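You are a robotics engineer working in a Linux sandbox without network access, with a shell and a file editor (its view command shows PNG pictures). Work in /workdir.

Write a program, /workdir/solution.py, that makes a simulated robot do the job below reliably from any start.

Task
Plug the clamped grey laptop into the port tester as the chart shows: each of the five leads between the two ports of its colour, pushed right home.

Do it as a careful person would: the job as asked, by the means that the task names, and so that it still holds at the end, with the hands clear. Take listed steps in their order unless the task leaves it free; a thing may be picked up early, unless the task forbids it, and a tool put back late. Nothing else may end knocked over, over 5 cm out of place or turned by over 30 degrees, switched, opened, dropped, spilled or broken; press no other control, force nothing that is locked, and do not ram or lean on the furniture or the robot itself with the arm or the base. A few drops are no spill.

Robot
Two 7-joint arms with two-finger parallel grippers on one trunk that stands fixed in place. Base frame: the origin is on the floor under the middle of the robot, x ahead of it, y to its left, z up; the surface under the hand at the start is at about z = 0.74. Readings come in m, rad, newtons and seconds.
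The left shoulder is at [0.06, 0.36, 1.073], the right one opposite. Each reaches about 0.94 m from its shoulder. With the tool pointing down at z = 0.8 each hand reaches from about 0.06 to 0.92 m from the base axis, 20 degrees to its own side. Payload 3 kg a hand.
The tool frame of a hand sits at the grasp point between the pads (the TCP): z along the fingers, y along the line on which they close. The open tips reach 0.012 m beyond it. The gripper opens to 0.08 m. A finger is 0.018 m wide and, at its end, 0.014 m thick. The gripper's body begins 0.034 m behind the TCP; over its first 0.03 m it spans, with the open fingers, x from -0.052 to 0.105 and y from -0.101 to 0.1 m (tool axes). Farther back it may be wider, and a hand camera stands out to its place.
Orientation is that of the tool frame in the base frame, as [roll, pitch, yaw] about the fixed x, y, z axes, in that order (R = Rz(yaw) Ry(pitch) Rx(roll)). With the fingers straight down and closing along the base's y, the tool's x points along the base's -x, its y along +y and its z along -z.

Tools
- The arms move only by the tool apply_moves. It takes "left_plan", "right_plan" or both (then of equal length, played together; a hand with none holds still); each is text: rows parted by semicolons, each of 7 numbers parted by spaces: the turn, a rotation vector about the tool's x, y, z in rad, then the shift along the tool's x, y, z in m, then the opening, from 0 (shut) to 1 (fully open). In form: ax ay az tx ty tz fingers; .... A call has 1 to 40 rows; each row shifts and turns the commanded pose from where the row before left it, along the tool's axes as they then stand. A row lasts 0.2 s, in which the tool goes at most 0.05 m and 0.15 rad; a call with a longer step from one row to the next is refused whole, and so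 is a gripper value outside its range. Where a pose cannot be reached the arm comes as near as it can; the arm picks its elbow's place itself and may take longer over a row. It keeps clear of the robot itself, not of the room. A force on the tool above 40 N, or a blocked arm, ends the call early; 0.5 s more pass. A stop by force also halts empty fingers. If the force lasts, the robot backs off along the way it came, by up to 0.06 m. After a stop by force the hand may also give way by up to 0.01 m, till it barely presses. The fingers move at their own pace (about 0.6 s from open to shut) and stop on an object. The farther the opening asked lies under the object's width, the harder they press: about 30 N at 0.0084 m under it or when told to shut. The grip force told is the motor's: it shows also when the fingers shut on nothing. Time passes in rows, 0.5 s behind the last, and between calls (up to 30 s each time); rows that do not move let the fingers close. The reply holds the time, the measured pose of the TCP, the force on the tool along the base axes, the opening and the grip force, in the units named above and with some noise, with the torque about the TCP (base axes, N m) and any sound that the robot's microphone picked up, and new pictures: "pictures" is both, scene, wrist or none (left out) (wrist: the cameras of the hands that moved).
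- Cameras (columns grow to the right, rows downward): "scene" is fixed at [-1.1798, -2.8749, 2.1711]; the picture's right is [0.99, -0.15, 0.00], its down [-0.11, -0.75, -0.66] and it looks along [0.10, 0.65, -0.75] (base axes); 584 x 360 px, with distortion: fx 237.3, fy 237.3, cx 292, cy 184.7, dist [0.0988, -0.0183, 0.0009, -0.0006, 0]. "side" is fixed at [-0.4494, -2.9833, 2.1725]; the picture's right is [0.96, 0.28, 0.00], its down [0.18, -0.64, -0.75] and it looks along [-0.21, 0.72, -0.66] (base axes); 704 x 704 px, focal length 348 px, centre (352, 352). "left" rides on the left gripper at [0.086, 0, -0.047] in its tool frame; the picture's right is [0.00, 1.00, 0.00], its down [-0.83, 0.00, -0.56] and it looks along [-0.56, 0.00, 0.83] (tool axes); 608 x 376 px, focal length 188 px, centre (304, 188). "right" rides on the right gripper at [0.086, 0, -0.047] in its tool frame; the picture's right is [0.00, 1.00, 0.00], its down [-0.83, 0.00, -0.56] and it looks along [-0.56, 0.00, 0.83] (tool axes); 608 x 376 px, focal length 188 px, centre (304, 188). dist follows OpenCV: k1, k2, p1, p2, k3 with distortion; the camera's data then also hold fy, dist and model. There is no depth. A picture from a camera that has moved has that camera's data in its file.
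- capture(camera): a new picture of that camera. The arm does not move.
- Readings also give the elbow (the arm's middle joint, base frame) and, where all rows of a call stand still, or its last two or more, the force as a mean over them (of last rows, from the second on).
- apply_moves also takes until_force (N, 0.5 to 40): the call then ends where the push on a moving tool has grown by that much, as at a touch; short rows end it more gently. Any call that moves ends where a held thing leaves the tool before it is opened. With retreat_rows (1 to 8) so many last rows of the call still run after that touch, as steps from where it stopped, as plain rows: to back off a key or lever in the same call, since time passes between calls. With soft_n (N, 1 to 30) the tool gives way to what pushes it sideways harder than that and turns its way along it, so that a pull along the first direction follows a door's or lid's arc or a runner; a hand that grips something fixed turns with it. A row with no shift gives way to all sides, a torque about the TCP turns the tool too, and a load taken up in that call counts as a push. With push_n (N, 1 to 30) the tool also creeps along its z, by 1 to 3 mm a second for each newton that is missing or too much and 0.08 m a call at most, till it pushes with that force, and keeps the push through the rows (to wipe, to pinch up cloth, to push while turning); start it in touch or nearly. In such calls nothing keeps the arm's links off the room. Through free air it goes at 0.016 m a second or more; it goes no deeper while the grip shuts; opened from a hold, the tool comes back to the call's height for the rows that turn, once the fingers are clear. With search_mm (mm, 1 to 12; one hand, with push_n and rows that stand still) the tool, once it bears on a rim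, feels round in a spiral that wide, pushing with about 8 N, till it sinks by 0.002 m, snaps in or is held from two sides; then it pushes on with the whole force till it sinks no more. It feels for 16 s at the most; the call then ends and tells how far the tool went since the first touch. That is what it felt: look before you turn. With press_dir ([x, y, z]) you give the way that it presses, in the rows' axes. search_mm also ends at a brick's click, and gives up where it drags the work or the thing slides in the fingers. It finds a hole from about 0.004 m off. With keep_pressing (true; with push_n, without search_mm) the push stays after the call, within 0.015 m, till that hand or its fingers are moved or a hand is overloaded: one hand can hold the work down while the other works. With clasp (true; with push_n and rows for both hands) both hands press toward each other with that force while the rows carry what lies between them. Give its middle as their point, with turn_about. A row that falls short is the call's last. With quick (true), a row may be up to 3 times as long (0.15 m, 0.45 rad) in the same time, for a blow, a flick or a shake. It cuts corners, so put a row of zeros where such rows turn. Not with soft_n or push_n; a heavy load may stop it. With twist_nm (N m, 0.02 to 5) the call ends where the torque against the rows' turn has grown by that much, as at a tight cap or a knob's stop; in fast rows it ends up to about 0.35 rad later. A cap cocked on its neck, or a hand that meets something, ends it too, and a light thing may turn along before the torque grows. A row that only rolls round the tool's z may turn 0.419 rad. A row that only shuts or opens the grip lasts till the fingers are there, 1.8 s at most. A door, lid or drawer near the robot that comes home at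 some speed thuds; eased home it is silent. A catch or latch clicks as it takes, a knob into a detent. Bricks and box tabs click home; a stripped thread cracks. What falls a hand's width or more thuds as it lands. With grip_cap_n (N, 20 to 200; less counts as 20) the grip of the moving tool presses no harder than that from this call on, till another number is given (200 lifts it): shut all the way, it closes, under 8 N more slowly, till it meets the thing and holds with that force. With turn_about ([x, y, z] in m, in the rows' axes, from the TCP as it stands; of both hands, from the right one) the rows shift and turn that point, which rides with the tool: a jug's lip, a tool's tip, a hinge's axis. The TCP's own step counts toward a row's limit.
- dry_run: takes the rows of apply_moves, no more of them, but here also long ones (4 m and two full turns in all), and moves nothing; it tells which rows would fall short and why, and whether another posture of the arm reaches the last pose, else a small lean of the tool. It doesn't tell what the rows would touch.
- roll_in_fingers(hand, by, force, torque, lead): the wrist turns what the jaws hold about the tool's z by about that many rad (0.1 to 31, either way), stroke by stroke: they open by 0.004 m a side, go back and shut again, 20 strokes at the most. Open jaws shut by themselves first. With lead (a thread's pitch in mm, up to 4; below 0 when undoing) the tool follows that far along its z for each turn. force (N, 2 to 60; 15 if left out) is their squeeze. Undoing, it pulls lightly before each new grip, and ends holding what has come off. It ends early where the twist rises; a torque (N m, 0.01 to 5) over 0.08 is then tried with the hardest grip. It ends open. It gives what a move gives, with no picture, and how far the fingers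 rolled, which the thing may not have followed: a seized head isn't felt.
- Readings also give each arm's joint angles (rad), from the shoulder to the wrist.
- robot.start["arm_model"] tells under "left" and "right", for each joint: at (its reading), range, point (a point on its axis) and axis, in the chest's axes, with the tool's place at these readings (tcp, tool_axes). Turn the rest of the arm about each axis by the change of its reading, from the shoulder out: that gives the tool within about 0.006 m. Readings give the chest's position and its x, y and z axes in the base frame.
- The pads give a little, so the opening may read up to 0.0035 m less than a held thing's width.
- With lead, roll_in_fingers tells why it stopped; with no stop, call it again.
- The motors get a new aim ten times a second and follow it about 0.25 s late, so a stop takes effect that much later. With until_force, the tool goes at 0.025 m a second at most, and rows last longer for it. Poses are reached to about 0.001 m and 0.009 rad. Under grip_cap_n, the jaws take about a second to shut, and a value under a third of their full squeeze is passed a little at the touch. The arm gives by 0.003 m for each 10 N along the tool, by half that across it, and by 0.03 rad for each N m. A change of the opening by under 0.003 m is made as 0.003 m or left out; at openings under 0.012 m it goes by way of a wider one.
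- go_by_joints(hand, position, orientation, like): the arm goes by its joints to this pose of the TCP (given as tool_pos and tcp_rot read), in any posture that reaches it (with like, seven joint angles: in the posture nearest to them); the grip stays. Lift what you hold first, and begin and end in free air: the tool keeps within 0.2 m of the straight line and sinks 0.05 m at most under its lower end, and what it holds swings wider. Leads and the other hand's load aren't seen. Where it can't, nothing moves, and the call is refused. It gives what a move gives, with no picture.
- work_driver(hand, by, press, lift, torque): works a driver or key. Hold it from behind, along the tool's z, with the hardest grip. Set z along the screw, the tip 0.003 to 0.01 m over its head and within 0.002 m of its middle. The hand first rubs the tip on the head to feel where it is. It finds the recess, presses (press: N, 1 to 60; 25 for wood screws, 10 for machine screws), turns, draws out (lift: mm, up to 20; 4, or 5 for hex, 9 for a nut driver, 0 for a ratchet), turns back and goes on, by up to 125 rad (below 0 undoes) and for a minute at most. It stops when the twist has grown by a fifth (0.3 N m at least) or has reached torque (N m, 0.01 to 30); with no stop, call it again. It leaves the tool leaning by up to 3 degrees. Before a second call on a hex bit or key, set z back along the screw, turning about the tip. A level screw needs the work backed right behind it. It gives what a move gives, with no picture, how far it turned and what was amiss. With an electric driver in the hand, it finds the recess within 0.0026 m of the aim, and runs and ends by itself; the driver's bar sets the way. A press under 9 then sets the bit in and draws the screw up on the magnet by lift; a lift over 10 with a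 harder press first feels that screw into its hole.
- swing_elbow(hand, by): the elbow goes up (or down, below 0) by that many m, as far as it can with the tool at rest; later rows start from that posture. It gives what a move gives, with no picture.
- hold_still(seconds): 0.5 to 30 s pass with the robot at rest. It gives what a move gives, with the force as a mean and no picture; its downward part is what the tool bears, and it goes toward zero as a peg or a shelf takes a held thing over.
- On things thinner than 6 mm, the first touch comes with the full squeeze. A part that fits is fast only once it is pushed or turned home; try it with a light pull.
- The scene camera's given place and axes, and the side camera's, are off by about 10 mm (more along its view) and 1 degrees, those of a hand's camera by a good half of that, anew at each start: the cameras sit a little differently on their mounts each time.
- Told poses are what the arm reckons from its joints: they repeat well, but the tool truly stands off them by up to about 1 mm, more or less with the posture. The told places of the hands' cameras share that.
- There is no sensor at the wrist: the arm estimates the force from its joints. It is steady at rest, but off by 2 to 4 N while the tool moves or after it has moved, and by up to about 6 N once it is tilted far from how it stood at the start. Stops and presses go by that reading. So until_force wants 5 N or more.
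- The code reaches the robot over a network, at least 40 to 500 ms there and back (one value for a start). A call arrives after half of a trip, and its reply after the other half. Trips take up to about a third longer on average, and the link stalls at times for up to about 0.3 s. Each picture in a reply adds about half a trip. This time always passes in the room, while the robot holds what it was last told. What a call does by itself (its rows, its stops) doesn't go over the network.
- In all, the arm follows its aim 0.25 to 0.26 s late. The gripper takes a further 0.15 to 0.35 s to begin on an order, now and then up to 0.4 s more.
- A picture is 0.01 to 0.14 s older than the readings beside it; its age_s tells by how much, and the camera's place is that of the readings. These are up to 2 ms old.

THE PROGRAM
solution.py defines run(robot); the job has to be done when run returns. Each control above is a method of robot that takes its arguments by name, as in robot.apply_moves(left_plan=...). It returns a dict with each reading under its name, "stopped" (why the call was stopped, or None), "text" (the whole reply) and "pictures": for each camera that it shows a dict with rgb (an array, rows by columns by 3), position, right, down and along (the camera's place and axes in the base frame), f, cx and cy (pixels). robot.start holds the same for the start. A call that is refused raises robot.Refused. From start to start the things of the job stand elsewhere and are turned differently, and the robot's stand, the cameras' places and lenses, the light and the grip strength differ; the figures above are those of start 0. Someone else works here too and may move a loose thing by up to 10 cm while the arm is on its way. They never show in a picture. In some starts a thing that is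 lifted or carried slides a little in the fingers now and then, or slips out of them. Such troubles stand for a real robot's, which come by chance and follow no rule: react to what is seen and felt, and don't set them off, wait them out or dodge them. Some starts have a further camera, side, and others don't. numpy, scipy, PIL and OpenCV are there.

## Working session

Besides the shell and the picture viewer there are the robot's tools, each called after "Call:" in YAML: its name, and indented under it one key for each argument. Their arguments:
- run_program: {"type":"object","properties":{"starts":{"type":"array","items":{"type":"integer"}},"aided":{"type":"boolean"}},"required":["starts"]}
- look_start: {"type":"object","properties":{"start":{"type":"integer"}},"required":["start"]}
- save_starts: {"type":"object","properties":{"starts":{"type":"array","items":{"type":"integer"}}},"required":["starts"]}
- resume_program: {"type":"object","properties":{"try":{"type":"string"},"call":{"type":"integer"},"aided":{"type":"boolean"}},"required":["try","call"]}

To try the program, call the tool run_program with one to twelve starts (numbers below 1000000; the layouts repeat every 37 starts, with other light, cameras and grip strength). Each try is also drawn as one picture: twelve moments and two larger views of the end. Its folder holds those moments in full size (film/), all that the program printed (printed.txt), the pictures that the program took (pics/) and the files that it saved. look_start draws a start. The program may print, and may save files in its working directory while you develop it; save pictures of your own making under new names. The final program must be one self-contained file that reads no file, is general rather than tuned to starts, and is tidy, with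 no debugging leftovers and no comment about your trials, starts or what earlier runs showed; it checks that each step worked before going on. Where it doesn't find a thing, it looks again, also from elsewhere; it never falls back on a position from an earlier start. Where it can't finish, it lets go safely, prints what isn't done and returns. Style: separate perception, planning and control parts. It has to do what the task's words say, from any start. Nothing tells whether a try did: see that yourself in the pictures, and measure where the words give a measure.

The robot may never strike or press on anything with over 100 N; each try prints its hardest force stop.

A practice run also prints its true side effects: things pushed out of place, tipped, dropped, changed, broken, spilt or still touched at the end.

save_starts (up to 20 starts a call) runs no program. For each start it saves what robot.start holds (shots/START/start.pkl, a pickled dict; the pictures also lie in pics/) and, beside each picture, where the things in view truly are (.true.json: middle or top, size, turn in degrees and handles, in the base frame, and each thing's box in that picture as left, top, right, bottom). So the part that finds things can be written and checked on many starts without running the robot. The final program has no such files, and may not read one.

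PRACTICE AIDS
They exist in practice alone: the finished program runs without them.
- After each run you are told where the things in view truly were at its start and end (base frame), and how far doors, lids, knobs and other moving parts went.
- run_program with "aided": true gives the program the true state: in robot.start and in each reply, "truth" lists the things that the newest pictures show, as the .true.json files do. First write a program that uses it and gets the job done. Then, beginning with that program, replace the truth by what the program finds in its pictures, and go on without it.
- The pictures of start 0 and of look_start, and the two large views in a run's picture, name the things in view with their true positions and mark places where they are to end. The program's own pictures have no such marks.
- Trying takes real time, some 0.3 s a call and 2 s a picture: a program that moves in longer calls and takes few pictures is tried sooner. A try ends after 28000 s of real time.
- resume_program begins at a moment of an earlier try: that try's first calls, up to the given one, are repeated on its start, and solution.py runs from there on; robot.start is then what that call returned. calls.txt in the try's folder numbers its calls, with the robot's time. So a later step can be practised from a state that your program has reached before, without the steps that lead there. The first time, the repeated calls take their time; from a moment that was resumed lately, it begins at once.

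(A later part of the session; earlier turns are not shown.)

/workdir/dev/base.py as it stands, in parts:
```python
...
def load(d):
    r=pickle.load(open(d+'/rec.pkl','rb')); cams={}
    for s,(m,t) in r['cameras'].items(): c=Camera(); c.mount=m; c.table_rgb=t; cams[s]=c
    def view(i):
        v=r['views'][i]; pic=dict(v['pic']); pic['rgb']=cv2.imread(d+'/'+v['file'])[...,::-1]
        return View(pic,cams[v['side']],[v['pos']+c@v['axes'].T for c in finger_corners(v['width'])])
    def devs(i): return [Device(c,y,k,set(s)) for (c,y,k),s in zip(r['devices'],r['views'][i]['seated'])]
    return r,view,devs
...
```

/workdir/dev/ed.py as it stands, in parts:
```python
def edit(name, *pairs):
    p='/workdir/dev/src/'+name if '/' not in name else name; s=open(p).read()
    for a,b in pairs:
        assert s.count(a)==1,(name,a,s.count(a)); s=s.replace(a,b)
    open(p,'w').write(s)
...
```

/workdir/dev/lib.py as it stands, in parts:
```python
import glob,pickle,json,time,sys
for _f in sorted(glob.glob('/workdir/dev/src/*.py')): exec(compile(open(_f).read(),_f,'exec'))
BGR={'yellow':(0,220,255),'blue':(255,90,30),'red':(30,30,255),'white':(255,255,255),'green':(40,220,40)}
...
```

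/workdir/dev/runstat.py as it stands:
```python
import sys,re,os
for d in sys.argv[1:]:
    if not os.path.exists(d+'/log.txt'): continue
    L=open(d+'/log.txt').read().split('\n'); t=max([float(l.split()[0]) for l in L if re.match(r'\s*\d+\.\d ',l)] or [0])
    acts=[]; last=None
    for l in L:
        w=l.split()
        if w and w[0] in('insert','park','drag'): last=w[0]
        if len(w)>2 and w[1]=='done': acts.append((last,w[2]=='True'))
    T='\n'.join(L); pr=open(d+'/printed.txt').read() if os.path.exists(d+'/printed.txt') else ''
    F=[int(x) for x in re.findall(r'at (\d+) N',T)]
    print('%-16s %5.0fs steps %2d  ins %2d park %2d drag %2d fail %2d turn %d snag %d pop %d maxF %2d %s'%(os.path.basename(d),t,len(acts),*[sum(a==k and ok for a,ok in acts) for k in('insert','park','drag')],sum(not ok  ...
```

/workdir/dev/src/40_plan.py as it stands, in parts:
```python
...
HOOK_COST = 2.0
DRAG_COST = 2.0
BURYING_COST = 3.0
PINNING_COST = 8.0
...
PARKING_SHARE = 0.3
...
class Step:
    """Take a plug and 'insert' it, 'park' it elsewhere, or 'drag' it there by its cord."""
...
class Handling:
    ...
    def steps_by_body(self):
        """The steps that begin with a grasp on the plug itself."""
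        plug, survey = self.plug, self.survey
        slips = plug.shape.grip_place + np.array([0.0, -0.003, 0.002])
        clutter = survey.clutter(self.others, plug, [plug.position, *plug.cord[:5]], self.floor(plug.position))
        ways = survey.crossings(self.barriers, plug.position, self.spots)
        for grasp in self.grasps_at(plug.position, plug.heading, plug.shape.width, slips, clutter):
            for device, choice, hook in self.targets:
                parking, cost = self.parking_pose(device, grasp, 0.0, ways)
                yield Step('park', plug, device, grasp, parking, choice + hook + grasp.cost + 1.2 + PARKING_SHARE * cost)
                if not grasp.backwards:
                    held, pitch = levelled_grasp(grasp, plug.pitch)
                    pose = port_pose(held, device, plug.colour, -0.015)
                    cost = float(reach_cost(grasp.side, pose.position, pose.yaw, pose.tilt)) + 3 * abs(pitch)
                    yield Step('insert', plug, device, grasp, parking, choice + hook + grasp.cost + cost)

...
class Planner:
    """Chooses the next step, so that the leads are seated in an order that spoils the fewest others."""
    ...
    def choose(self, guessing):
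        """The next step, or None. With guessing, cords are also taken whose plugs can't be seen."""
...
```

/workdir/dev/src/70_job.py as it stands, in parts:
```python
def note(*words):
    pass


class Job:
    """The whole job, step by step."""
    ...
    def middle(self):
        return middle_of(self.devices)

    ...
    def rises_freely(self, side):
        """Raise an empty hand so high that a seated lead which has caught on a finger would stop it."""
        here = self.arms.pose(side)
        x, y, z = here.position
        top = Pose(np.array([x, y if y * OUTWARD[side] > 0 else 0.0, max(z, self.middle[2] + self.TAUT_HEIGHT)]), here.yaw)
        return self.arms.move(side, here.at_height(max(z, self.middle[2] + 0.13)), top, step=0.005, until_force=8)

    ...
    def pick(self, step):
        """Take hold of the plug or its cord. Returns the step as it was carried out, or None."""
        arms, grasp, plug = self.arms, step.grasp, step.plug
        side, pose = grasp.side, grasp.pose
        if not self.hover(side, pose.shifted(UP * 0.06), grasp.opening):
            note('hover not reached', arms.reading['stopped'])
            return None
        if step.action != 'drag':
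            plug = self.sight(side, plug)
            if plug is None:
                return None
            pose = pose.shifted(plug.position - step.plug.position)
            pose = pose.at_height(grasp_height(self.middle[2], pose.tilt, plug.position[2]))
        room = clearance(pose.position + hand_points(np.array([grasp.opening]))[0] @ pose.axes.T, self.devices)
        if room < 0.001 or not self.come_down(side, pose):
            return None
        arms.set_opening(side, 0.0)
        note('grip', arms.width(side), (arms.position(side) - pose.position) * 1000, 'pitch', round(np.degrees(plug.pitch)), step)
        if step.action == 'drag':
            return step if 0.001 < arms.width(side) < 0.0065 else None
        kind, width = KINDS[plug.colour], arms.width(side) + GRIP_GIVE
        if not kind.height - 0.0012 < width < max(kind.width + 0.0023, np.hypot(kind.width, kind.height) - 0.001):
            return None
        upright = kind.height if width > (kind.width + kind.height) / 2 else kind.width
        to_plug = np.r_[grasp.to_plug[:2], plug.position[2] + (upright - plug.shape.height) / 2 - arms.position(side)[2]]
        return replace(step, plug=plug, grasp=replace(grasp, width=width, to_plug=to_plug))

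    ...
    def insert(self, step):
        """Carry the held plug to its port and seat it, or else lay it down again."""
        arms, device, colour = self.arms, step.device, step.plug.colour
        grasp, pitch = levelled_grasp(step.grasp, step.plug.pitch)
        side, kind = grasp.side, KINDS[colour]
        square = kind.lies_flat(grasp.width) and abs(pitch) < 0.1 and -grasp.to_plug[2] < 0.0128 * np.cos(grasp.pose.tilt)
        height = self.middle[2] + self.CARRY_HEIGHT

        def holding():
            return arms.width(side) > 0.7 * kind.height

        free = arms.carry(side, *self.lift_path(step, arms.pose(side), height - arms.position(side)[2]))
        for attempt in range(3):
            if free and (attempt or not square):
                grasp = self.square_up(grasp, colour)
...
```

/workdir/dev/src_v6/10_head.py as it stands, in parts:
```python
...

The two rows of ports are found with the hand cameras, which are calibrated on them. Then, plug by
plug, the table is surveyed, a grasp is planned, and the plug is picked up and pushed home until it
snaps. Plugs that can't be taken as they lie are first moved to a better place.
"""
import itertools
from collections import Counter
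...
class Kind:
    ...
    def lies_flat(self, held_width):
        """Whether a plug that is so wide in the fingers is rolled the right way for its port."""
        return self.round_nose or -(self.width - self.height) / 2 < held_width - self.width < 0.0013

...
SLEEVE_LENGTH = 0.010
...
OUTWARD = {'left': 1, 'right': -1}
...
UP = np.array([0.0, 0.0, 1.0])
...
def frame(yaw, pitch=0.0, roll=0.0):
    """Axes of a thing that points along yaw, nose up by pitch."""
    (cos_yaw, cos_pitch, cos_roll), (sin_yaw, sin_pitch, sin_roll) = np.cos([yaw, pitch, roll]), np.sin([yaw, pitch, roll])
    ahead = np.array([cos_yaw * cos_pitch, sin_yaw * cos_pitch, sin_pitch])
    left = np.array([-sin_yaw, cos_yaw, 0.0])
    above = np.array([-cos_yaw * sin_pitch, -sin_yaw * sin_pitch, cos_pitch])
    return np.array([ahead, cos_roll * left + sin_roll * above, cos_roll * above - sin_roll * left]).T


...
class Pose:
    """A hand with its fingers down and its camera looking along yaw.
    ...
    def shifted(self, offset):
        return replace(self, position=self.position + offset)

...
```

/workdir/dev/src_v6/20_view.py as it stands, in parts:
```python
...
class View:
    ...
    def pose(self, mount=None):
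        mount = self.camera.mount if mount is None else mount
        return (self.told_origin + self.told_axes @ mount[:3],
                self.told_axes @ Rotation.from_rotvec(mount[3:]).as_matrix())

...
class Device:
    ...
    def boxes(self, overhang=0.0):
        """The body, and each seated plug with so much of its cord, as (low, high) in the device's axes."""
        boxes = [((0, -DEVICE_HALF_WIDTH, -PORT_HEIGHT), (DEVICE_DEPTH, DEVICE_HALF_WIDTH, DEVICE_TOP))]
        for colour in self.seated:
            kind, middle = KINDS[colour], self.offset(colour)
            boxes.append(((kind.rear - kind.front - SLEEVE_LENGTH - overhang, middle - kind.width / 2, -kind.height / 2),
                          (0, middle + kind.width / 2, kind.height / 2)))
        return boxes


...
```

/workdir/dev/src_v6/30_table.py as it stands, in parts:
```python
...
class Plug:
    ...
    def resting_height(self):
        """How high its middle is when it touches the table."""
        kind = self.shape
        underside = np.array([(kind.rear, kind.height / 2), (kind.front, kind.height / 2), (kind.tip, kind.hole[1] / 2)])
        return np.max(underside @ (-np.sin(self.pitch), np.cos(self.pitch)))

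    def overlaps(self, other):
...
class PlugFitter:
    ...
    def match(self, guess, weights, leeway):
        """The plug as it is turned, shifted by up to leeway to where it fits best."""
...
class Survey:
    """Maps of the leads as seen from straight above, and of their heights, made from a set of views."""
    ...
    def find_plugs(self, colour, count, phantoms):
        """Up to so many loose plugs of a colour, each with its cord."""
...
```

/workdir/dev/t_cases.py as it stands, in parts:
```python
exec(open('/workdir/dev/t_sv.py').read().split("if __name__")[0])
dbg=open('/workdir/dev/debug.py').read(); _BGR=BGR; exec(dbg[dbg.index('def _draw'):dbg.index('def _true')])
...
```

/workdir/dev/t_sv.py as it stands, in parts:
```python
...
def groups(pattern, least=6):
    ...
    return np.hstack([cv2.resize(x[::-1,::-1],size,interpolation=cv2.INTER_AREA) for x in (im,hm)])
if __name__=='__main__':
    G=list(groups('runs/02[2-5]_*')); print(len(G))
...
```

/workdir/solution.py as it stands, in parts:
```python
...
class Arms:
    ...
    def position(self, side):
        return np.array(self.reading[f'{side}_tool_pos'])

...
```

```bash
cd /workdir; cat > /tmp/e.py <<'EOF'
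exec(open('/workdir/dev/ed.py').read())
edit('10_head.py',("""    (cos_yaw, cos_pitch, cos_roll), (sin_yaw, sin_pitch, sin_roll) = np.cos([yaw, pitch, roll]), np.sin([yaw, pitch, roll])
""","""    cos_yaw, cos_pitch, cos_roll = np.cos([yaw, pitch, roll])
    sin_yaw, sin_pitch, sin_roll = np.sin([yaw, pitch, roll])
"""),
('''The two rows of ports are found with the hand cameras, which are calibrated on them. Then, plug by
plug, the table is surveyed, a grasp is planned, and the plug is picked up and pushed home until it
snaps. Plugs that can't be taken as they lie are first moved to a better place.
''','''The two rows of ports are found with the hand cameras, which are calibrated on them. Then, plug by
plug, the table is surveyed, a grasp is planned, and the plug is picked up and pushed home until it
snaps. A plug that can't be taken as it lies is first moved to a better place, and one that sits askew
in the fingers is set right by the other hand. At the end a look along both faces checks every plug.
'''))
edit('20_view.py',("""            boxes.append(((kind.rear - kind.front - SLEEVE_LENGTH - overhang, middle - kind.width / 2, -kind.height / 2),
""","""            length = kind.front - kind.rear + SLEEVE_LENGTH + overhang
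            boxes.append(((-length, middle - kind.width / 2, -kind.height / 2),
"""))
edit('30_table.py',("""        underside = np.array([(kind.rear, kind.height / 2), (kind.front, kind.height / 2), (kind.tip, kind.hole[1] / 2)])
""","""        underside = np.array([(kind.rear, kind.height / 2), (kind.front, kind.height / 2),
                              (kind.tip, kind.hole[1] / 2)])
"""))
edit('40_plan.py',("""                yield Step('park', plug, device, grasp, parking, choice + hook + grasp.cost + 1.2 + PARKING_SHARE * cost)
""","""                taking = choice + hook + grasp.cost
                yield Step('park', plug, device, grasp, parking, taking + PARK_COST + PARKING_SHARE * cost)
"""),("yield Step('insert', plug, device, grasp, parking, choice + hook + grasp.cost + cost)","yield Step('insert', plug, device, grasp, parking, taking + cost)"),
("DRAG_COST = 2.0\n","PARK_COST = 1.2\nDRAG_COST = 2.0\n"))
edit('70_job.py',("""        top = Pose(np.array([x, y if y * OUTWARD[side] > 0 else 0.0, max(z, self.middle[2] + self.TAUT_HEIGHT)]), here.yaw)
""","""        own_side = y if y * OUTWARD[side] > 0 else 0.0
        top = Pose(np.array([x, own_side, max(z, self.middle[2] + self.TAUT_HEIGHT)]), here.yaw)
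"""),
("""        to_plug = np.r_[grasp.to_plug[:2], plug.position[2] + (upright - plug.shape.height) / 2 - arms.position(side)[2]]
""","""        middle_height = plug.position[2] + (upright - plug.shape.height) / 2
        to_plug = np.r_[grasp.to_plug[:2], middle_height - arms.position(side)[2]]
"""),
("""        square = kind.lies_flat(grasp.width) and abs(pitch) < 0.1 and -grasp.to_plug[2] < 0.0128 * np.cos(grasp.pose.tilt)
""","""        in_the_pads = -grasp.to_plug[2] < 0.0128 * np.cos(grasp.pose.tilt)
        square = kind.lies_flat(grasp.width) and abs(pitch) < 0.1 and in_the_pads
"""))
EOF
python3 /tmp/e.py
cat > dev/final.py <<'EOF'
import re,glob,ast
s=''.join(open(f).read() for f in sorted(glob.glob('/workdir/dev/src/*.py')))
s=s.replace("def note(*words):\n    pass\n\n\n","")
s=re.sub(r'(?m)^ +note\(.*\n','',s)
s=re.sub(r'\n{4,}','\n\n\n',s).rstrip()+'\n'
s=re.sub(r'(?m)(?<=[^\n])\n\n?(?=(?:@dataclass|class |def |# -{20}\n# \w))',lambda m:m[0],s)
ast.parse(s); assert 'note(' not in s and '_REC' not in s
open('/workdir/solution.py','w').write(s)
print(len(s.splitlines()),'lines; longest',max(map(len,s.splitlines())))
EOF
python3 dev/final.py; python3 - <<'EOF'
import re
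L=open('/workdir/solution.py').read().split('\n')
for i,l in enumerate(L):
    if re.match(r'(def |class |@dataclass)',l) and not L[i-1].startswith('@') and not (L[i-1]=='' and L[i-2]=='' and L[i-3]!=''): print(i+1,l)
    if l.startswith('# ---') and L[i+1].startswith('# ') and not (L[i-1]=='' ): print('hdr',i+1)
EOF
dev/build.sh dev/debug.py
cat > /tmp/t.py <<'EOF'
exec(open('/workdir/dev/t_sv.py').read().split("if __name__")[0])
d='runs/034_start32'
for first in (228,240,282):
    g=[g for _,g in groups(d) if g[0]<=first<=g[-1]+1][0]
    r,view,devs=load(d); D=devs(g[0]); sv=Survey([view(i) for i in g],D)
    leads={'red':sv.find_plugs('red',1,[])}
    H=[]
    for n in range(3):
        s=Planner(sv,leads,Counter(),D,H).choose(True)
        print(first,n,s.action,s.grasp.side,round(np.degrees(s.plug.heading)),'turn',round(np.degrees(s.parking.yaw-s.grasp.pose.yaw)),(s.parking.position-s.grasp.pose.position).round(3),round(s.cost,1))
        H.append((replace(s,grasp=replace(s.grasp,pose=s.grasp.pose.shifted(UP))),False))
EOF
python3 /tmp/t.py
```

```text
1795 lines; longest 119
hdr 744
hdr 1136
228 0 park left -101 turn 60 [-0.003  0.01   0.   ] 2.0
228 1 park left -101 turn 60 [0.007 0.    0.   ] 2.4
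228 2 park left -101 turn 100 [-0.003  0.01   0.   ] 2.8
240 0 park left -99 turn 60 [-0.004  0.009  0.   ] 2.1
240 1 park right -99 turn 80 [-0.004 -0.001  0.   ] 2.5
240 2 drag left -99 turn 60 [-0.02   0.042  0.   ] 3.0
282 0 park left -95 turn 60 [ 0.006 -0.002  0.   ] 1.8
282 1 park left -95 turn 60 [ 0.026 -0.012  0.   ] 2.1
282 2 park left -95 turn 100 [-0.004 -0.002  0.   ] 2.6
```

Call:
run_program:
  starts: [40,42,43,45,48,51,52,53,54,56,57,58]
  aided: true

```text
start 40: the program ran to its end; ended at 1176 s after 566 calls; force stops 0; side effects: none; picture: runs/035_start40/film.png
truly, at the start (base frame, m): yellow power lead middle [0.664, 0.245, 0.743]; yellow power plug middle [0.683, 0.106, 0.745], turned 180.0 degrees; yellow power plug middle [0.645, 0.106, 0.745], turned 180.0 degrees; blue network lead middle [0.658, -0.152, 0.743]; blue network plug middle [0.695, -0.014, 0.747], turned -7.0 degrees; blue network plug middle [0.657, -0.009, 0.747], turned -7.0 degrees; red screen lead middle [0.484, 0.126, 0.743]; red screen plug middle [0.552, 0.003, 0.745], turned -159.0 degrees; red screen plug middle [0.516, -0.011, 0.745], turned -159.0 degrees; white data lead middle [0.515, -0.3, 0.743]; white data plug middle [0.567, -0.169, 0.745], turned -14.0 degrees; white data plug middle [0.53, -0.16, 0.745], turned -14.0 degrees; green sound lead middle [0.577, 0.212, 0.742]; green sound plug middle [0.584, 0.069, 0.745], turned 175.0 degrees; green sound plug middle [0.546, 0.073, 0.745], turned 175.0 degrees
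truly, at the end (base frame, m): yellow power lead middle [0.664, 0.087, 0.769]; yellow power plug middle [0.763, 0.26, 0.792], turned -90.0 degrees; yellow power plug middle [0.764, -0.087, 0.792], turned -91.0 degrees; blue network lead middle [0.645, 0.085, 0.763]; blue network plug middle [0.765, -0.045, 0.792], turned -91.0 degrees; blue network plug middle [0.766, 0.218, 0.792], turned -88.0 degrees; red screen lead middle [0.704, -0.02, 0.789]; red screen plug middle [0.763, -0.213, 0.792], turned -90.0 degrees; red screen plug middle [0.763, 0.176, 0.792], turned -88.0 degrees; white data lead middle [0.644, 0.001, 0.766]; white data plug middle [0.763, -0.129, 0.792], turned -90.0 degrees; white data plug middle [0.763, 0.134, 0.791], turned -90.0 degrees; green sound lead middle [0.647, -0.042, 0.764]; green sound plug middle [0.767, 0.092, 0.792], turned -90.0 degrees; green sound plug middle [0.767, -0.172, 0.792], turned -90.0 degrees

start 42: the program ran to its end; ended at 865 s after 432 calls; force stops 0; side effects: none; picture: runs/035_start42/film.png
truly, at the start (base frame, m): yellow power lead middle [0.699, 0.216, 0.743]; yellow power plug middle [0.678, 0.077, 0.745], turned 163.0 degrees; yellow power plug middle [0.641, 0.088, 0.745], turned 163.0 degrees; blue network lead middle [0.663, -0.276, 0.743]; blue network plug middle [0.677, -0.134, 0.747], turned 2.0 degrees; blue network plug middle [0.639, -0.135, 0.747], turned 2.0 degrees; red screen lead middle [0.613, 0.206, 0.743]; red screen plug middle [0.561, 0.076, 0.745], turned 151.0 degrees; red screen plug middle [0.528, 0.094, 0.745], turned 151.0 degrees; white data lead middle [0.502, -0.233, 0.743]; white data plug middle [0.542, -0.097, 0.745], turned -9.0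 degrees; white data plug middle [0.505, -0.092, 0.745], turned -9.0 degrees; green sound lead middle [0.446, 0.139, 0.742]; green sound plug middle [0.505, 0.009, 0.745], turned -163.0 degrees; green sound plug middle [0.469, -0.002, 0.745], turned -163.0 degrees; port test chart middle [0.946, -0.17, 0.873], turned -89.0 degrees
truly, at the end (base frame, m): yellow power lead middle [0.615, 0.089, 0.768]; yellow power plug middle [0.713, 0.26, 0.792], turned -89.0 degrees; yellow power plug middle [0.714, -0.087, 0.792], turned -91.0 degrees; blue network lead middle [0.597, 0.09, 0.766]; blue network plug middle [0.716, -0.045, 0.792], turned -91.0 degrees; blue network plug middle [0.716, 0.218, 0.792], turned -89.0 degrees; red screen lead middle [0.626, -0.017, 0.773]; red screen plug middle [0.713, 0.176, 0.792], turned -89.0 degrees; red screen plug middle [0.713, -0.213, 0.792], turned -91.0 degrees; white data lead middle [0.594, 0.002, 0.768]; white data plug middle [0.713, -0.13, 0.792], turned -90.0 degrees; white data plug middle [0.713, 0.134, 0.793], turned -90.0 degrees; green sound lead middle [0.599, -0.038, 0.765]; green sound plug middle [0.717, 0.092, 0.792], turned -90.0 degrees; green sound plug middle [0.717, -0.172, 0.792], turned -90.0 degrees

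start 43: the program ran to its end; ended at 1049 s after 451 calls; force stops 0; side effects: none; picture: runs/035_start43/film.png
truly, at the start (base frame, m): yellow power lead middle [0.763, 0.239, 0.743]; yellow power plug middle [0.704, 0.111, 0.745], turned 147.0 degrees; yellow power plug middle [0.672, 0.132, 0.745], turned 147.0 degrees; blue network lead middle [0.741, -0.183, 0.743]; blue network plug middle [0.729, -0.041, 0.747], turned 13.0 degrees; blue network plug middle [0.692, -0.049, 0.747], turned 13.0 degrees; red screen lead middle [0.634, 0.234, 0.743]; red screen plug middle [0.61, 0.096, 0.745], turned 163.0 degrees; red screen plug middle [0.574, 0.107, 0.745], turned 163.0 degrees; white data lead middle [0.565, -0.172, 0.743]; white data plug middle [0.572, -0.031, 0.745], turned 5.0 degrees; white data plug middle [0.534, -0.034, 0.745], turned 5.0 degrees; green sound lead middle [0.491, 0.339, 0.742]; green sound plug middle [0.53, 0.201, 0.745], turned -172.0 degrees; green sound plug middle [0.492, 0.196, 0.745], turned -172.0 degrees
truly, at the end (base frame, m): yellow power lead middle [0.689, 0.194, 0.768]; yellow power plug middle [0.764, 0.36, 0.792], turned -90.0 degrees; yellow power plug middle [0.764, 0.012, 0.792], turned -91.0 degrees; blue network lead middle [0.649, 0.188, 0.764]; blue network plug middle [0.766, 0.054, 0.792], turned -91.0 degrees; blue network plug middle [0.766, 0.318, 0.792], turned -89.0 degrees; red screen lead middle [0.688, 0.087, 0.777]; red screen plug middle [0.763, -0.113, 0.792], turned -93.0 degrees; red screen plug middle [0.763, 0.276, 0.792], turned -90.0 degrees; white data lead middle [0.644, 0.1, 0.766]; white data plug middle [0.763, -0.029, 0.792], turned -91.0 degrees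; white data plug middle [0.763, 0.234, 0.791], turned -89.0 degrees; green sound lead middle [0.645, 0.061, 0.769]; green sound plug middle [0.767, 0.192, 0.792], turned -90.0 degrees; green sound plug middle [0.767, -0.072, 0.792], turned -90.0 degrees

start 45: the program ran to its end; ended at 1035 s after 465 calls; force stops 0; side effects: none; picture: runs/035_start45/film.png
truly, at the start (base frame, m): yellow power lead middle [0.709, 0.37, 0.743]; yellow power plug middle [0.713, 0.229, 0.745], turned 174.0 degrees; yellow power plug middle [0.675, 0.233, 0.745], turned 174.0 degrees; blue network lead middle [0.644, -0.194, 0.743]; blue network plug middle [0.687, -0.058, 0.747], turned -10.0 degrees; blue network plug middle [0.649, -0.051, 0.747], turned -10.0 degrees; red screen lead middle [0.576, 0.226, 0.743]; red screen plug middle [0.57, 0.096, 0.745], turned -173.0 degrees; red screen plug middle [0.533, 0.091, 0.745], turned -173.0 degrees; white data lead middle [0.62, -0.061, 0.742]; white data plug middle [0.668, 0.074, 0.745], turned 8.0 degrees; white data plug middle [0.63, 0.069, 0.745], turned 8.0 degrees; green sound lead middle [0.511, 0.331, 0.742]; green sound plug middle [0.552, 0.194, 0.745], turned -171.0 degrees; green sound plug middle [0.515, 0.188, 0.745], turned -171.0 degrees
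truly, at the end (base frame, m): yellow power lead middle [0.664, 0.186, 0.769]; yellow power plug middle [0.763, 0.36, 0.792], turned 164.0 degrees; yellow power plug middle [0.764, 0.013, 0.792], turned -91.0 degrees; blue network lead middle [0.644, 0.184, 0.767]; blue network plug middle [0.766, 0.054, 0.792], turned -91.0 degrees; blue network plug middle [0.766, 0.318, 0.792], turned -89.0 degrees; red screen lead middle [0.677, 0.085, 0.779]; red screen plug middle [0.763, 0.276, 0.792], turned -88.0 degrees; red screen plug middle [0.764, -0.114, 0.792], turned -90.0 degrees; white data lead middle [0.647, 0.117, 0.764]; white data plug middle [0.763, -0.029, 0.792], turned -90.0 degrees; white data plug middle [0.763, 0.234, 0.792], turned -89.0 degrees; green sound lead middle [0.652, 0.053, 0.767]; green sound plug middle [0.767, 0.192, 0.792], turned -90.0 degrees; green sound plug middle [0.767, -0.072, 0.792], turned -90.0 degrees

start 48: the program ran to its end; ended at 818 s after 385 calls; force stops 0; side effects: none; picture: runs/035_start48/film.png
truly, at the start (base frame, m): yellow power lead middle [0.684, 0.125, 0.743]; yellow power plug middle [0.69, -0.017, 0.745], turned 152.0 degrees; yellow power plug middle [0.657, 0.001, 0.745], turned 152.0 degrees; blue network lead middle [0.64, -0.269, 0.743]; blue network plug middle [0.633, -0.126, 0.747], turned 11.0 degrees; blue network plug middle [0.595, -0.133, 0.747], turned 11.0 degrees; red screen lead middle [0.516, 0.227, 0.743]; red screen plug middle [0.569, 0.097, 0.745], turned -166.0 degrees; red screen plug middle [0.532, 0.087, 0.745], turned -166.0 degrees; white data lead middle [0.528, -0.161, 0.743]; white data plug middle [0.548, -0.022, 0.745], turned 0.0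 degrees; white data plug middle [0.51, -0.022, 0.745], turned 0.0 degrees; green sound lead middle [0.419, 0.218, 0.742]; green sound plug middle [0.472, 0.086, 0.745], turned -166.0 degrees; green sound plug middle [0.435, 0.076, 0.745], turned -166.0 degrees; port test chart middle [0.934, -0.175, 0.873], turned -90.0 degrees
truly, at the end (base frame, m): yellow power lead middle [0.616, 0.082, 0.765]; yellow power plug middle [0.714, 0.26, 0.792], turned -89.0 degrees; yellow power plug middle [0.714, -0.087, 0.792], turned -91.0 degrees; blue network lead middle [0.611, 0.085, 0.769]; blue network plug middle [0.716, 0.218, 0.792], turned -89.0 degrees; blue network plug middle [0.716, -0.045, 0.792], turned -90.0 degrees; red screen lead middle [0.635, -0.019, 0.772]; red screen plug middle [0.713, 0.176, 0.793], turned -90.0 degrees; red screen plug middle [0.713, -0.213, 0.792], turned -90.0 degrees; white data lead middle [0.594, 0.002, 0.766]; white data plug middle [0.713, -0.129, 0.792], turned -91.0 degrees; white data plug middle [0.713, 0.134, 0.792], turned -89.0 degrees; green sound lead middle [0.596, -0.039, 0.767]; green sound plug middle [0.717, 0.092, 0.792], turned -90.0 degrees; green sound plug middle [0.717, -0.172, 0.792], turned -90.0 degrees

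start 51: the program ran to its end; ended at 880 s after 413 calls; force stops 0; side effects: none; picture: runs/035_start51/film.png
truly, at the start (base frame, m): yellow power lead middle [0.58, 0.276, 0.744]; yellow power plug middle [0.587, 0.136, 0.746], turned 175.0 degrees; yellow power plug middle [0.549, 0.138, 0.746], turned 177.0 degrees; blue network lead middle [0.487, -0.217, 0.743]; blue network plug middle [0.56, -0.095, 0.747], turned -23.0 degrees; blue network plug middle [0.525, -0.08, 0.747], turned -23.0 degrees; red screen lead middle [0.554, 0.15, 0.743]; red screen plug middle [0.497, 0.022, 0.745], turned 149.0 degrees; red screen plug middle [0.465, 0.042, 0.745], turned 147.0 degrees; white data lead middle [0.385, -0.197, 0.743]; white data plug middle [0.464, -0.08, 0.745], turned -26.0 degrees; white data plug middle [0.43, -0.063, 0.745], turned -26.0 degrees; green sound lead middle [0.379, 0.189, 0.742]; green sound plug middle [0.402, 0.048, 0.745], turned -178.0 degrees; green sound plug middle [0.364, 0.047, 0.745], turned -178.0 degrees; port test chart middle [0.847, -0.175, 0.873], turned -90.0 degrees
truly, at the end (base frame, m): yellow power lead middle [0.514, 0.082, 0.767]; yellow power plug middle [0.614, 0.26, 0.792], turned -90.0 degrees; yellow power plug middle [0.614, -0.088, 0.792], turned -91.0 degrees; blue network lead middle [0.496, 0.086, 0.765]; blue network plug middle [0.616, -0.045, 0.792], turned -90.0 degrees; blue network plug middle [0.616, 0.218, 0.792], turned -90.0 degrees; red screen lead middle [0.539, -0.022, 0.771]; red screen plug middle [0.613, 0.176, 0.792], turned -89.0 degrees; red screen plug middle [0.613, -0.214, 0.792], turned -91.0 degrees; white data lead middle [0.494, 0.004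, 0.767]; white data plug middle [0.613, -0.129, 0.792], turned -91.0 degrees; white data plug middle [0.613, 0.134, 0.792], turned -90.0 degrees; green sound lead middle [0.498, -0.044, 0.767]; green sound plug middle [0.617, 0.092, 0.792], turned -90.0 degrees; green sound plug middle [0.617, -0.172, 0.792], turned -90.0 degrees

start 52: the program ran to its end; ended at 1289 s after 594 calls; force stops 0; side effects: none; picture: runs/035_start52/film.png
truly, at the start (base frame, m): yellow power lead middle [0.407, 0.31, 0.743]; yellow power plug middle [0.487, 0.193, 0.745], turned -153.0 degrees; yellow power plug middle [0.453, 0.177, 0.746], turned -153.0 degrees; blue network lead middle [0.459, -0.091, 0.744]; blue network plug middle [0.526, 0.037, 0.747], turned -20.0 degrees; blue network plug middle [0.489, 0.047, 0.747], turned -20.0 degrees; red screen lead middle [0.452, 0.242, 0.747]; red screen plug middle [0.448, 0.105, 0.745], turned 174.0 degrees; red screen plug middle [0.41, 0.109, 0.745], turned 174.0 degrees; green sound lead middle [0.376, 0.138, 0.742]; port test chart middle [0.797, -0.125, 0.873], turned -90.0 degrees
truly, at the end (base frame, m): yellow power lead middle [0.462, 0.141, 0.77]; yellow power plug middle [0.563, 0.31, 0.792], turned -89.0 degrees; yellow power plug middle [0.563, -0.037, 0.792], turned -92.0 degrees; blue network lead middle [0.45, 0.131, 0.766]; blue network plug middle [0.566, 0.004, 0.792], turned -90.0 degrees; blue network plug middle [0.566, 0.268, 0.792], turned -89.0 degrees; red screen lead middle [0.503, 0.047, 0.763]; red screen plug middle [0.563, -0.164, 0.792], turned -91.0 degrees; red screen plug middle [0.563, 0.226, 0.792], turned -90.0 degrees; white data lead middle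 [0.478, 0.051, 0.781]; white data plug middle [0.563, -0.08, 0.792], turned -90.0 degrees; white data plug middle [0.563, 0.184, 0.792], turned -89.0 degrees; green sound lead middle [0.445, 0.014, 0.771]; green sound plug middle [0.567, 0.142, 0.792], turned -90.0 degrees; green sound plug middle [0.567, -0.122, 0.792], turned -90.0 degrees

start 53: the program ran to its end; ended at 1795 s after 772 calls; force stops 1, the hardest at 41 N; side effects: none; picture: runs/035_start53/film.png
truly, at the start (base frame, m): yellow power lead middle [0.491, 0.217, 0.743]; yellow power plug middle [0.527, 0.081, 0.745], turned -172.0 degrees; yellow power plug middle [0.491, 0.076, 0.745], turned 180.0 degrees; blue network lead middle [0.539, -0.301, 0.743]; blue network plug middle [0.512, -0.161, 0.747], turned 19.0 degrees; blue network plug middle [0.476, -0.174, 0.747], turned 19.0 degrees; white data lead middle [0.425, -0.185, 0.742]; white data plug middle [0.482, -0.054, 0.745], turned -3.0 degrees; port test chart middle [0.797, -0.225, 0.873], turned -90.0 degrees
truly, at the end (base frame, m): yellow power lead middle [0.467, 0.04, 0.761]; yellow power plug middle [0.563, 0.21, 0.792], turned 92.0 degrees; yellow power plug middle [0.563, -0.137, 0.792], turned -92.0 degrees; blue network lead middle [0.456, 0.054, 0.762]; blue network plug middle [0.566, -0.096, 0.792], turned -90.0 degrees; blue network plug middle [0.566, 0.168, 0.792], turned -88.0 degrees; red screen lead middle [0.492, -0.069, 0.776]; red screen plug middle [0.563, -0.263, 0.792], turned -91.0 degrees; red screen plug middle [0.563, 0.126, 0.792], turned -89.0 degrees; white data lead middle [0.477, -0.053, 0.775]; white data plug middle [0.563, -0.179, 0.792], turned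 87.0 degrees; white data plug middle [0.563, 0.084, 0.793], turned 90.0 degrees; green sound lead middle [0.456, -0.099, 0.764]; green sound plug middle [0.567, 0.042, 0.792], turned -38.0 degrees; green sound plug middle [0.567, -0.222, 0.792], turned -90.0 degrees

start 54: the program ran to its end; ended at 1502 s after 627 calls; force stops 1, the hardest at 40 N; side effects: none; picture: runs/035_start54/film.png
truly, at the start (base frame, m): yellow power lead middle [0.566, 0.258, 0.743]; yellow power plug middle [0.59, 0.118, 0.745], turned -178.0 degrees; yellow power plug middle [0.552, 0.119, 0.745], turned 179.0 degrees; blue network lead middle [0.553, -0.195, 0.743]; blue network plug middle [0.526, -0.055, 0.747], turned 19.0 degrees; blue network plug middle [0.49, -0.068, 0.747], turned 19.0 degrees; red screen lead middle [0.511, 0.227, 0.743]; red screen plug middle [0.476, 0.09, 0.745], turned 159.0 degrees; red screen plug middle [0.441, 0.106, 0.745], turned 157.0 degrees; white data lead middle [0.427, -0.196, 0.743]; white data plug middle [0.396, -0.058, 0.745], turned 20.0 degrees; green sound lead middle [0.421, 0.272, 0.742]; green sound plug middle [0.384, 0.134, 0.745], turned 157.0 degrees; port test chart middle [0.847, -0.125, 0.873], turned -90.0 degrees
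truly, at the end (base frame, m): yellow power lead middle [0.522, 0.142, 0.761]; yellow power plug middle [0.613, 0.31, 0.792], turned -89.0 degrees; yellow power plug middle [0.614, -0.038, 0.792], turned -91.0 degrees; blue network lead middle [0.5, 0.144, 0.769]; blue network plug middle [0.616, 0.004, 0.792], turned -90.0 degrees; blue network plug middle [0.616, 0.268, 0.792], turned -90.0 degrees; red screen lead middle [0.528, 0.03, 0.774]; red screen plug middle [0.613, 0.226, 0.792], turned -89.0 degrees; red screen plug middle [0.613, -0.164, 0.792], turned -91.0 degrees; white data lead middle [0.494, 0.045, 0.767]; white data plug middle [0.613, -0.08, 0.792], turned -91.0 degrees; white data plug middle [0.613, 0.184, 0.792], turned -89.0 degrees; green sound lead middle [0.501, 0.01, 0.769]; green sound plug middle [0.617, 0.142, 0.792], turned 179.0 degrees; green sound plug middle [0.617, -0.122, 0.792], turned -116.0 degrees

start 56: the program ran to its end; ended at 1060 s after 508 calls; force stops 0; side effects: none; picture: runs/035_start56/film.png
truly, at the start (base frame, m): yellow power lead middle [0.5, 0.282, 0.743]; yellow power plug middle [0.572, 0.16, 0.745], turned -155.0 degrees; yellow power plug middle [0.548, 0.153, 0.745], turned -156.0 degrees; blue network lead middle [0.575, -0.171, 0.743]; blue network plug middle [0.58, -0.029, 0.747], turned 6.0 degrees; blue network plug middle [0.542, -0.032, 0.747], turned 6.0 degrees; red screen lead middle [0.417, 0.215, 0.743]; red screen plug middle [0.42, 0.072, 0.745], turned 173.0 degrees; red screen plug middle [0.383, 0.08, 0.745], turned 173.0 degrees; white data lead middle [0.408, -0.193, 0.743]; white data plug middle [0.457, -0.061, 0.745], turned -13.0 degrees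; white data plug middle [0.42, -0.052, 0.745], turned -13.0 degrees; green sound lead middle [0.469, 0.28, 0.744]; green sound plug middle [0.498, 0.143, 0.745], turned -176.0 degrees; green sound plug middle [0.465, 0.135, 0.745], turned -180.0 degrees; port test chart middle [0.847, -0.075, 0.873], turned -90.0 degrees
truly, at the end (base frame, m): yellow power lead middle [0.521, 0.184, 0.763]; yellow power plug middle [0.614, 0.36, 0.792], turned 77.0 degrees; yellow power plug middle [0.614, 0.012, 0.792], turned -90.0 degrees; blue network lead middle [0.494, 0.186, 0.765]; blue network plug middle [0.616, 0.054, 0.792], turned -91.0 degrees; blue network plug middle [0.616, 0.318, 0.792], turned -89.0 degrees; red screen lead middle [0.527, 0.079, 0.779]; red screen plug middle [0.613, 0.276, 0.792], turned -89.0 degrees; red screen plug middle [0.613, -0.114, 0.792], turned -90.0 degrees; white data lead middle [0.494, 0.102, 0.766]; white data plug middle [0.613, -0.03, 0.792], turned -91.0 degrees; white data plug middle [0.613, 0.234, 0.792], turned -89.0 degrees; green sound lead middle [0.499, 0.05, 0.765]; green sound plug middle [0.617, 0.192, 0.792], turned -90.0 degrees; green sound plug middle [0.617, -0.072, 0.792], turned -90.0 degrees

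start 57: the program ran to its end; ended at 1011 s after 466 calls; force stops 0; side effects: none; picture: runs/035_start57/film.png
truly, at the start (base frame, m): yellow power lead middle [0.542, 0.254, 0.743]; yellow power plug middle [0.571, 0.116, 0.745], turned -176.0 degrees; yellow power plug middle [0.533, 0.114, 0.745], turned -176.0 degrees; blue network lead middle [0.557, -0.217, 0.743]; blue network plug middle [0.544, -0.075, 0.747], turned 13.0 degrees; blue network plug middle [0.507, -0.084, 0.747], turned 13.0 degrees; white data lead middle [0.499, -0.308, 0.743]; white data plug middle [0.471, -0.17, 0.745], turned 20.0 degrees; green sound lead middle [0.479, 0.206, 0.742]; green sound plug middle [0.493, 0.064, 0.745], turned 178.0 degrees; green sound plug middle [0.455, 0.065, 0.745], turned 178.0 degrees; port test chart middle [0.84, -0.186, 0.873], turned -91.0 degrees; yellow cloth middle [0.566, -0.595, 0.755], its own corners [[0.524, -0.551, 0.741], [0.483, -0.619, 0.748], [0.664, -0.673, 0.741], [0.588, -0.533, 0.741]], 30% lying open
truly, at the end (base frame, m): yellow power lead middle [0.515, 0.083, 0.763]; yellow power plug middle [0.613, 0.259, 0.792], turned -88.0 degrees; yellow power plug middle [0.614, -0.088, 0.792], turned -91.0 degrees; blue network lead middle [0.501, 0.07, 0.769]; blue network plug middle [0.616, -0.046, 0.792], turned -90.0 degrees; blue network plug middle [0.616, 0.218, 0.792], turned -89.0 degrees; red screen lead middle [0.55, -0.011, 0.774]; red screen plug middle [0.612, 0.176, 0.792], turned -90.0 degrees; red screen plug middle [0.613, -0.213, 0.792], turned -91.0 degrees; white data lead middle [0.538, -0.021, 0.777]; white data plug middle [0.613, -0.13, 0.792], turned 90.0 degrees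; white data plug middle [0.613, 0.134, 0.793], turned -90.0 degrees; green sound lead middle [0.521, 0.001, 0.775]; green sound plug middle [0.616, -0.172, 0.792], turned -91.0 degrees; green sound plug middle [0.617, 0.092, 0.792], turned -90.0 degrees

start 58: the program ran to its end; ended at 929 s after 445 calls; force stops 0; side effects: none; picture: runs/035_start58/film.png
truly, at the start (base frame, m): yellow power lead middle [0.572, 0.402, 0.743]; yellow power plug middle [0.616, 0.269, 0.745], turned -169.0 degrees; yellow power plug middle [0.579, 0.262, 0.745], turned -169.0 degrees; blue network lead middle [0.441, -0.09, 0.743]; blue network plug middle [0.539, 0.014, 0.747], turned -36.0 degrees; blue network plug middle [0.508, 0.036, 0.747], turned -36.0 degrees; red screen lead middle [0.435, 0.284, 0.743]; red screen plug middle [0.462, 0.146, 0.745], turned -176.0 degrees; red screen plug middle [0.424, 0.143, 0.745], turned -176.0 degrees; white data lead middle [0.363, -0.096, 0.743]; white data plug middle [0.446, 0.018, 0.745], turned -28.0 degrees; white data plug middle [0.413, 0.036, 0.745], turned -28.0 degrees; green sound lead middle [0.383, 0.41, 0.742]; green sound plug middle [0.405, 0.269, 0.745], turned -169.0 degrees; green sound plug middle [0.369, 0.269, 0.745], turned -180.0 degrees; port test chart middle [0.847, -0.075, 0.873], turned -90.0 degrees
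truly, at the end (base frame, m): yellow power lead middle [0.515, 0.185, 0.766]; yellow power plug middle [0.614, 0.36, 0.792], turned -90.0 degrees; yellow power plug middle [0.614, 0.012, 0.792], turned -91.0 degrees; blue network lead middle [0.496, 0.189, 0.766]; blue network plug middle [0.616, 0.054, 0.792], turned -91.0 degrees; blue network plug middle [0.616, 0.318, 0.792], turned -90.0 degrees; red screen lead middle [0.525, 0.083, 0.78]; red screen plug middle [0.613, 0.276, 0.792], turned -90.0 degrees; red screen plug middle [0.613, -0.114, 0.792], turned -90.0 degrees; white data lead middle [0.495, 0.093, 0.768]; white data plug middle [0.613, -0.03, 0.792], turned -90.0 degrees; white data plug middle [0.613, 0.233, 0.792], turned -88.0 degrees; green sound lead middle [0.495, 0.068, 0.767]; green sound plug middle [0.617, 0.192, 0.792], turned -90.0 degrees; green sound plug middle [0.617, -0.072, 0.792], turned -90.0 degrees
```

```bash
cd /workdir; cp -r dev/src dev/src_v7; python3 dev/runstat.py runs/035_*; grep -n -E "STOP|ELB|HEARD|caught|drawn|tried|not reached|Trace" runs/035_*/log.txt | cut -c1-200; cat runs/035_*/printed.txt | head; python3 dev/brief.py runs/035_start53 runs/035_start54 | cut -c1-190
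```

```text
035_start40       1154s steps 19  ins 10 park  0 drag  3 fail  6 turn 0 snag 0 pop 0 maxF  0 
035_start42        844s steps 15  ins 10 park  1 drag  4 fail  0 turn 0 snag 0 pop 0 maxF  0 
035_start43       1026s steps 16  ins 10 park  0 drag  4 fail  2 turn 0 snag 0 pop 0 maxF  0 
035_start45       1014s steps 14  ins 10 park  0 drag  4 fail  0 turn 2 snag 0 pop 0 maxF  0 
035_start48        796s steps 13  ins 10 park  0 drag  3 fail  0 turn 0 snag 0 pop 0 maxF  0 
035_start51        858s steps 14  ins 10 park  0 drag  4 fail  0 turn 0 snag 0 pop 0 maxF  0 
035_start52       1267s steps 20  ins 10 park  0 drag  8 fail  2 turn 0 snag 2 pop 0 maxF  0 
035_start53       1772s steps 24  ins 12 park  1 drag  6 fail  5 turn 1 snag 4 pop 1 maxF 41 
035_start54       1478s steps 18  ins 10 park  1 drag  4 fail  3 turn 4 snag 0 pop 0 maxF 40 
035_start56       1039s steps 16  ins 10 park  0 drag  6 fail  0 turn 2 snag 0 pop 0 maxF  0 
035_start57        989s steps 14  ins 10 park  1 drag  3 fail  0 turn 2 snag 0 pop 0 maxF  0 
035_start58        908s steps 15  ins 10 park  0 drag  5 fail  0 turn 0 snag 0 pop 0 maxF  0 
runs/035_start43/log.txt:98: 776.3 ELB 0.446 look_over_table [0.65 0.27 0.9 ] 0.0
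runs/035_start43/log.txt:99: 779.9 ELB 0.447 look_over_table [0.65 0.27 0.9 ] 0.0
runs/035_start45/log.txt:107: 875.5 ELB 0.426 carry [0.5  0.43 0.77] -1.4
runs/035_start45/log.txt:108: 876.5 ELB 0.427 lower [0.5  0.43 0.77] -1.4
runs/035_start45/log.txt:109: 878.9 ELB 0.43 lower [0.5  0.43 0.75] -1.4
runs/035_start45/log.txt:111: 880.3 ELB 0.43 let_go [0.5  0.43 0.75] -1.4
runs/035_start52/log.txt:113: 829.0 HEARD thud
runs/035_start53/log.txt:60: 471.6 STOP shift stopped in row 16 (right hand): the force on the tool passed its limit at 41 N (the readings are from after the stop); the commanded pose is now the measu
runs/035_start53/log.txt:79: 578.2 HEARD pop
runs/035_start53/log.txt:82: 590.1 HEARD pop
runs/035_start53/log.txt:83: 590.1 caught [0.5 -0.7 0.9] [-1.7 19.2 8.7] v93
runs/035_start53/log.txt:88: 630.2 tried white None
runs/035_start53/log.txt:89: 652.1 tried white None
runs/035_start54/log.txt:40: 339.3 STOP turn_once stopped in row 2 (right hand): the held thing left the tool; the commanded pose is now the measured one
runs/035_start54/log.txt:93: 784.0 STOP come_down stopped in row 4 (right hand): the force on the tool passed its limit at 40 N (the readings are from after the stop); the commanded pose is now the me
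runs/035_start56/log.txt:61: 471.1 ELB 0.428 carry [0.35 0.43 0.77] -1.4
runs/035_start56/log.txt:103: 768.8 ELB 0.451 rises_freely [0.38 0.36 0.98] -0.8
runs/035_start57/log.txt:30: 197.5 caught [-2.4 0 1.6] [-1.1 19.5 6.2] v44
== runs/035_start53
 1 v18 n10 inse yel T l [-.086 .104] h-90 y-126 t0 c2.3 q0.92 g11.2 sear! OK
 2 v28 n9 drag yel L l [-.032 .094] h-81 y-11 t0 c3.3 g3.1 OK
 3 v35 n9 inse yel L l [-.112 .056] h20 y20 t0 c0.0 q0.92 g11.0 sear! OK
 4 v45 n8 inse whi L r [-.132 -.025] h87 y87 t0 c1.9 q0.92 g16.1 sear! OK
 5 v55 n7 drag whi T l [-.091 -.026] h79 y30 t0 c3.3 g2.6 OK
 6 v62 n7 inse whi T r [-.135 -.066] h55 y33 t0 c0.5 q0.89 g15.8 sear! OK
 7 v72 n6 inse blu L r [-.102 -.147] h109 y64 t.3 c4.6 q0.96 g14.1 sear(p1 @-4,-2,0) regr(p2 @-4,-1,-0) <STOP shift at 41 N> firm(p2 @-3,-1,-0) behi(p2 @-3,1,-0) rock(p2 @-3,1,-0) rock(p2 @-
 8 v89 n6 inse blu L l [-.074 .012] h43 y16 t0 c0.7 q0.97 g14.3(p-8) <HEARD pop> sear! <HEARD pop> <caught [0.5 -0.7 0.9] [-1.7 19.2 8.7]> <shed left -1> OK POP <gaps usual -1.1 y -1.1 (-1.3
 9 v102 n7 drag blu T l [-.069 -.108] h-47 y-44 t0 c4.6 g3.1 OK
10 v109 n7 inse blu T l [-.138 -.07] h-32 y-32 t0 c0.2 q0.97 g14.1 sear! OK
12 v123 n6 drag whi T l [-.006 .125] h60 y-92 t0 c6.2 g3.1 <SNAG 12 [8.8 2.9 2.1]> laid3.1 FAIL
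13 v130 n6 inse gre L l [-.253 .032] h-62 y-62 t0 c0.2 q0.99 g8.8 sear! OK
14 v140 n5 inse gre T r [-.284 .009] h-76 y-49 t0 c0.6 q0.95 g9.0(p-3) sear! OK
16 v154 n4 park red T r [-.218 .072] h-122 y58 t0 c15.3 q0.89 g20.2 OK
18 v166 n4 inse red L l [-.226 .122] h-62 y-62 t0 c9.8 q0.89 g20.0(p1) sear! OK
19 v176 n3 drag red T r [-.241 .108] h-126 y46 t0 c3.1 g2.4 OK
21 v187 n3 inse red T r [-.249 .155] h-37 y-37 t0 c0.0 q0.98 g20.0 sear! OK
23 v201 n1 drag whi T r [-.172 -.399] h0 y-61 t.3 c9.3 g0.0 FAIL
25 v212 n1 drag whi T r [-.174 -.399] h0 y-61 t.3 c11.5 g0.0 FAIL
27 v223 n1 drag whi L r [-.095 .085] h61 y68 t0 c15.2 H4 g0.0 FAIL
29 v234 n1 drag whi T l [-.099 -.07] h-119 y-113 t0 c11.4 g2.6 OK
30 v241 n2 inse whi T l [-.198 .18] h-91 y-91 t0 c0.7 q0.88 g16.1 sear! OK
32 v255 n1 drag whi L r [-.12 .121] h25 y85 t0 c9.4 g2.4 OK
33 v262 n1 inse whi L r [-.15 .04] h-44 y-53 t.3 c1.6 q0.67 g8.8(p26) TURN sear! OK <gaps usual -1.3 y -1.2 (-0.3) b -1.4 (-0.6) r -1.3 (0.1) w -2.1 (-0.1) g -1.2 (0.6)> <gaps usual -1.3 y -
== runs/035_start54
 1 v18 n10 inse yel T l [-.076 .047] h-91 y-109 t0 c1.1 q0.93 g11.0 sear! OK
 2 v28 n9 park yel L r [-.035 .038] h-114 y66 t15 c3.0 q0.94 g11.0 OK
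 3 v36 n9 inse yel L l [-.189 -.038] h-118 y-118 t0 c3.3 q0.91 g11.0(p-13) sear! OK
 5 v50 n8 inse gre L l [-.244 .062] h-110 y-110 t0 c7.7 q0.94 g9.0 sear(p46 @-6,0,-6) TURN <STOP turn_once left the> TURN sear(p3 @-4,-1,1) regr(p3 @-4,-1,1) firm(p2 @-3,-1,1) behi(p2 @-3,-1
 6 v69 n7 inse gre T l [-.281 .076] h-138 y-138 t0 c0.0 q0.98 g9.0 sear(p10 @-8,1,-4) TURN sear! OK
 8 v88 n6 inse red T l [-.187 .034] h-112 y-130 t0 c10.8 q0.88 H11 H12 H12 FAIL
10 v99 n6 park red T l [-.186 .034] h-113 y-130 t0 c10.6 q0.90 H11 H11 H11 FAIL
12 v110 n6 park red T r [-.187 .034] h-113 y67 t0 c8.6 q0.98 H11 H11 <STOP come_down at 40 N> H12 FAIL
13 v117 n6 inse red T l [-.187 .034] h-113 y-113 t0 c4.6 q0.93 H10 H11 g20.0 sear! OK
15 v131 n4 drag red L l [-.114 .038] h30 y37 t0 c3.1 g2.2(p-3) OK
17 v142 n4 inse red L l [-.198 .019] h46 y46 t0 c1.2 q0.99 g20.0 sear! OK
19 v156 n3 drag whi T r [-.229 -.132] h107 y111 t0 c3.8 g2.2 OK
20 v163 n4 inse whi T r [-.199 -.165] h111 y111 t0 c4.2 q0.94 g16.1 sear! OK
21 v173 n3 inse whi L r [-.247 -.144] h99 y99 t.3 c3.1 q0.83 g16.1 sear! OK
23 v187 n2 drag blu T r [-.101 -.129] h108 y83 t.3 c5.8 g2.4 OK
24 v194 n2 drag blu T r [-.152 -.204] h30 y49 t0 c3.5 g2.2 OK
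25 v201 n2 inse blu T r [-.18 -.246] h57 y57 t0 c0.0 q0.98 g14.1 sear! OK
26 v211 n1 inse blu L l [-.149 -.164] h-10 y-19 t0 c0.8 q0.90 g14.1 sear! OK <gaps usual -1.7 y -1.6 (-1.4) b -1.8 (-1.8) r -1.7 (-1.3) w -1.7 (-1.8) g -1.4 (-1.3)> <gaps usual -1.9 y -1.9 (
```

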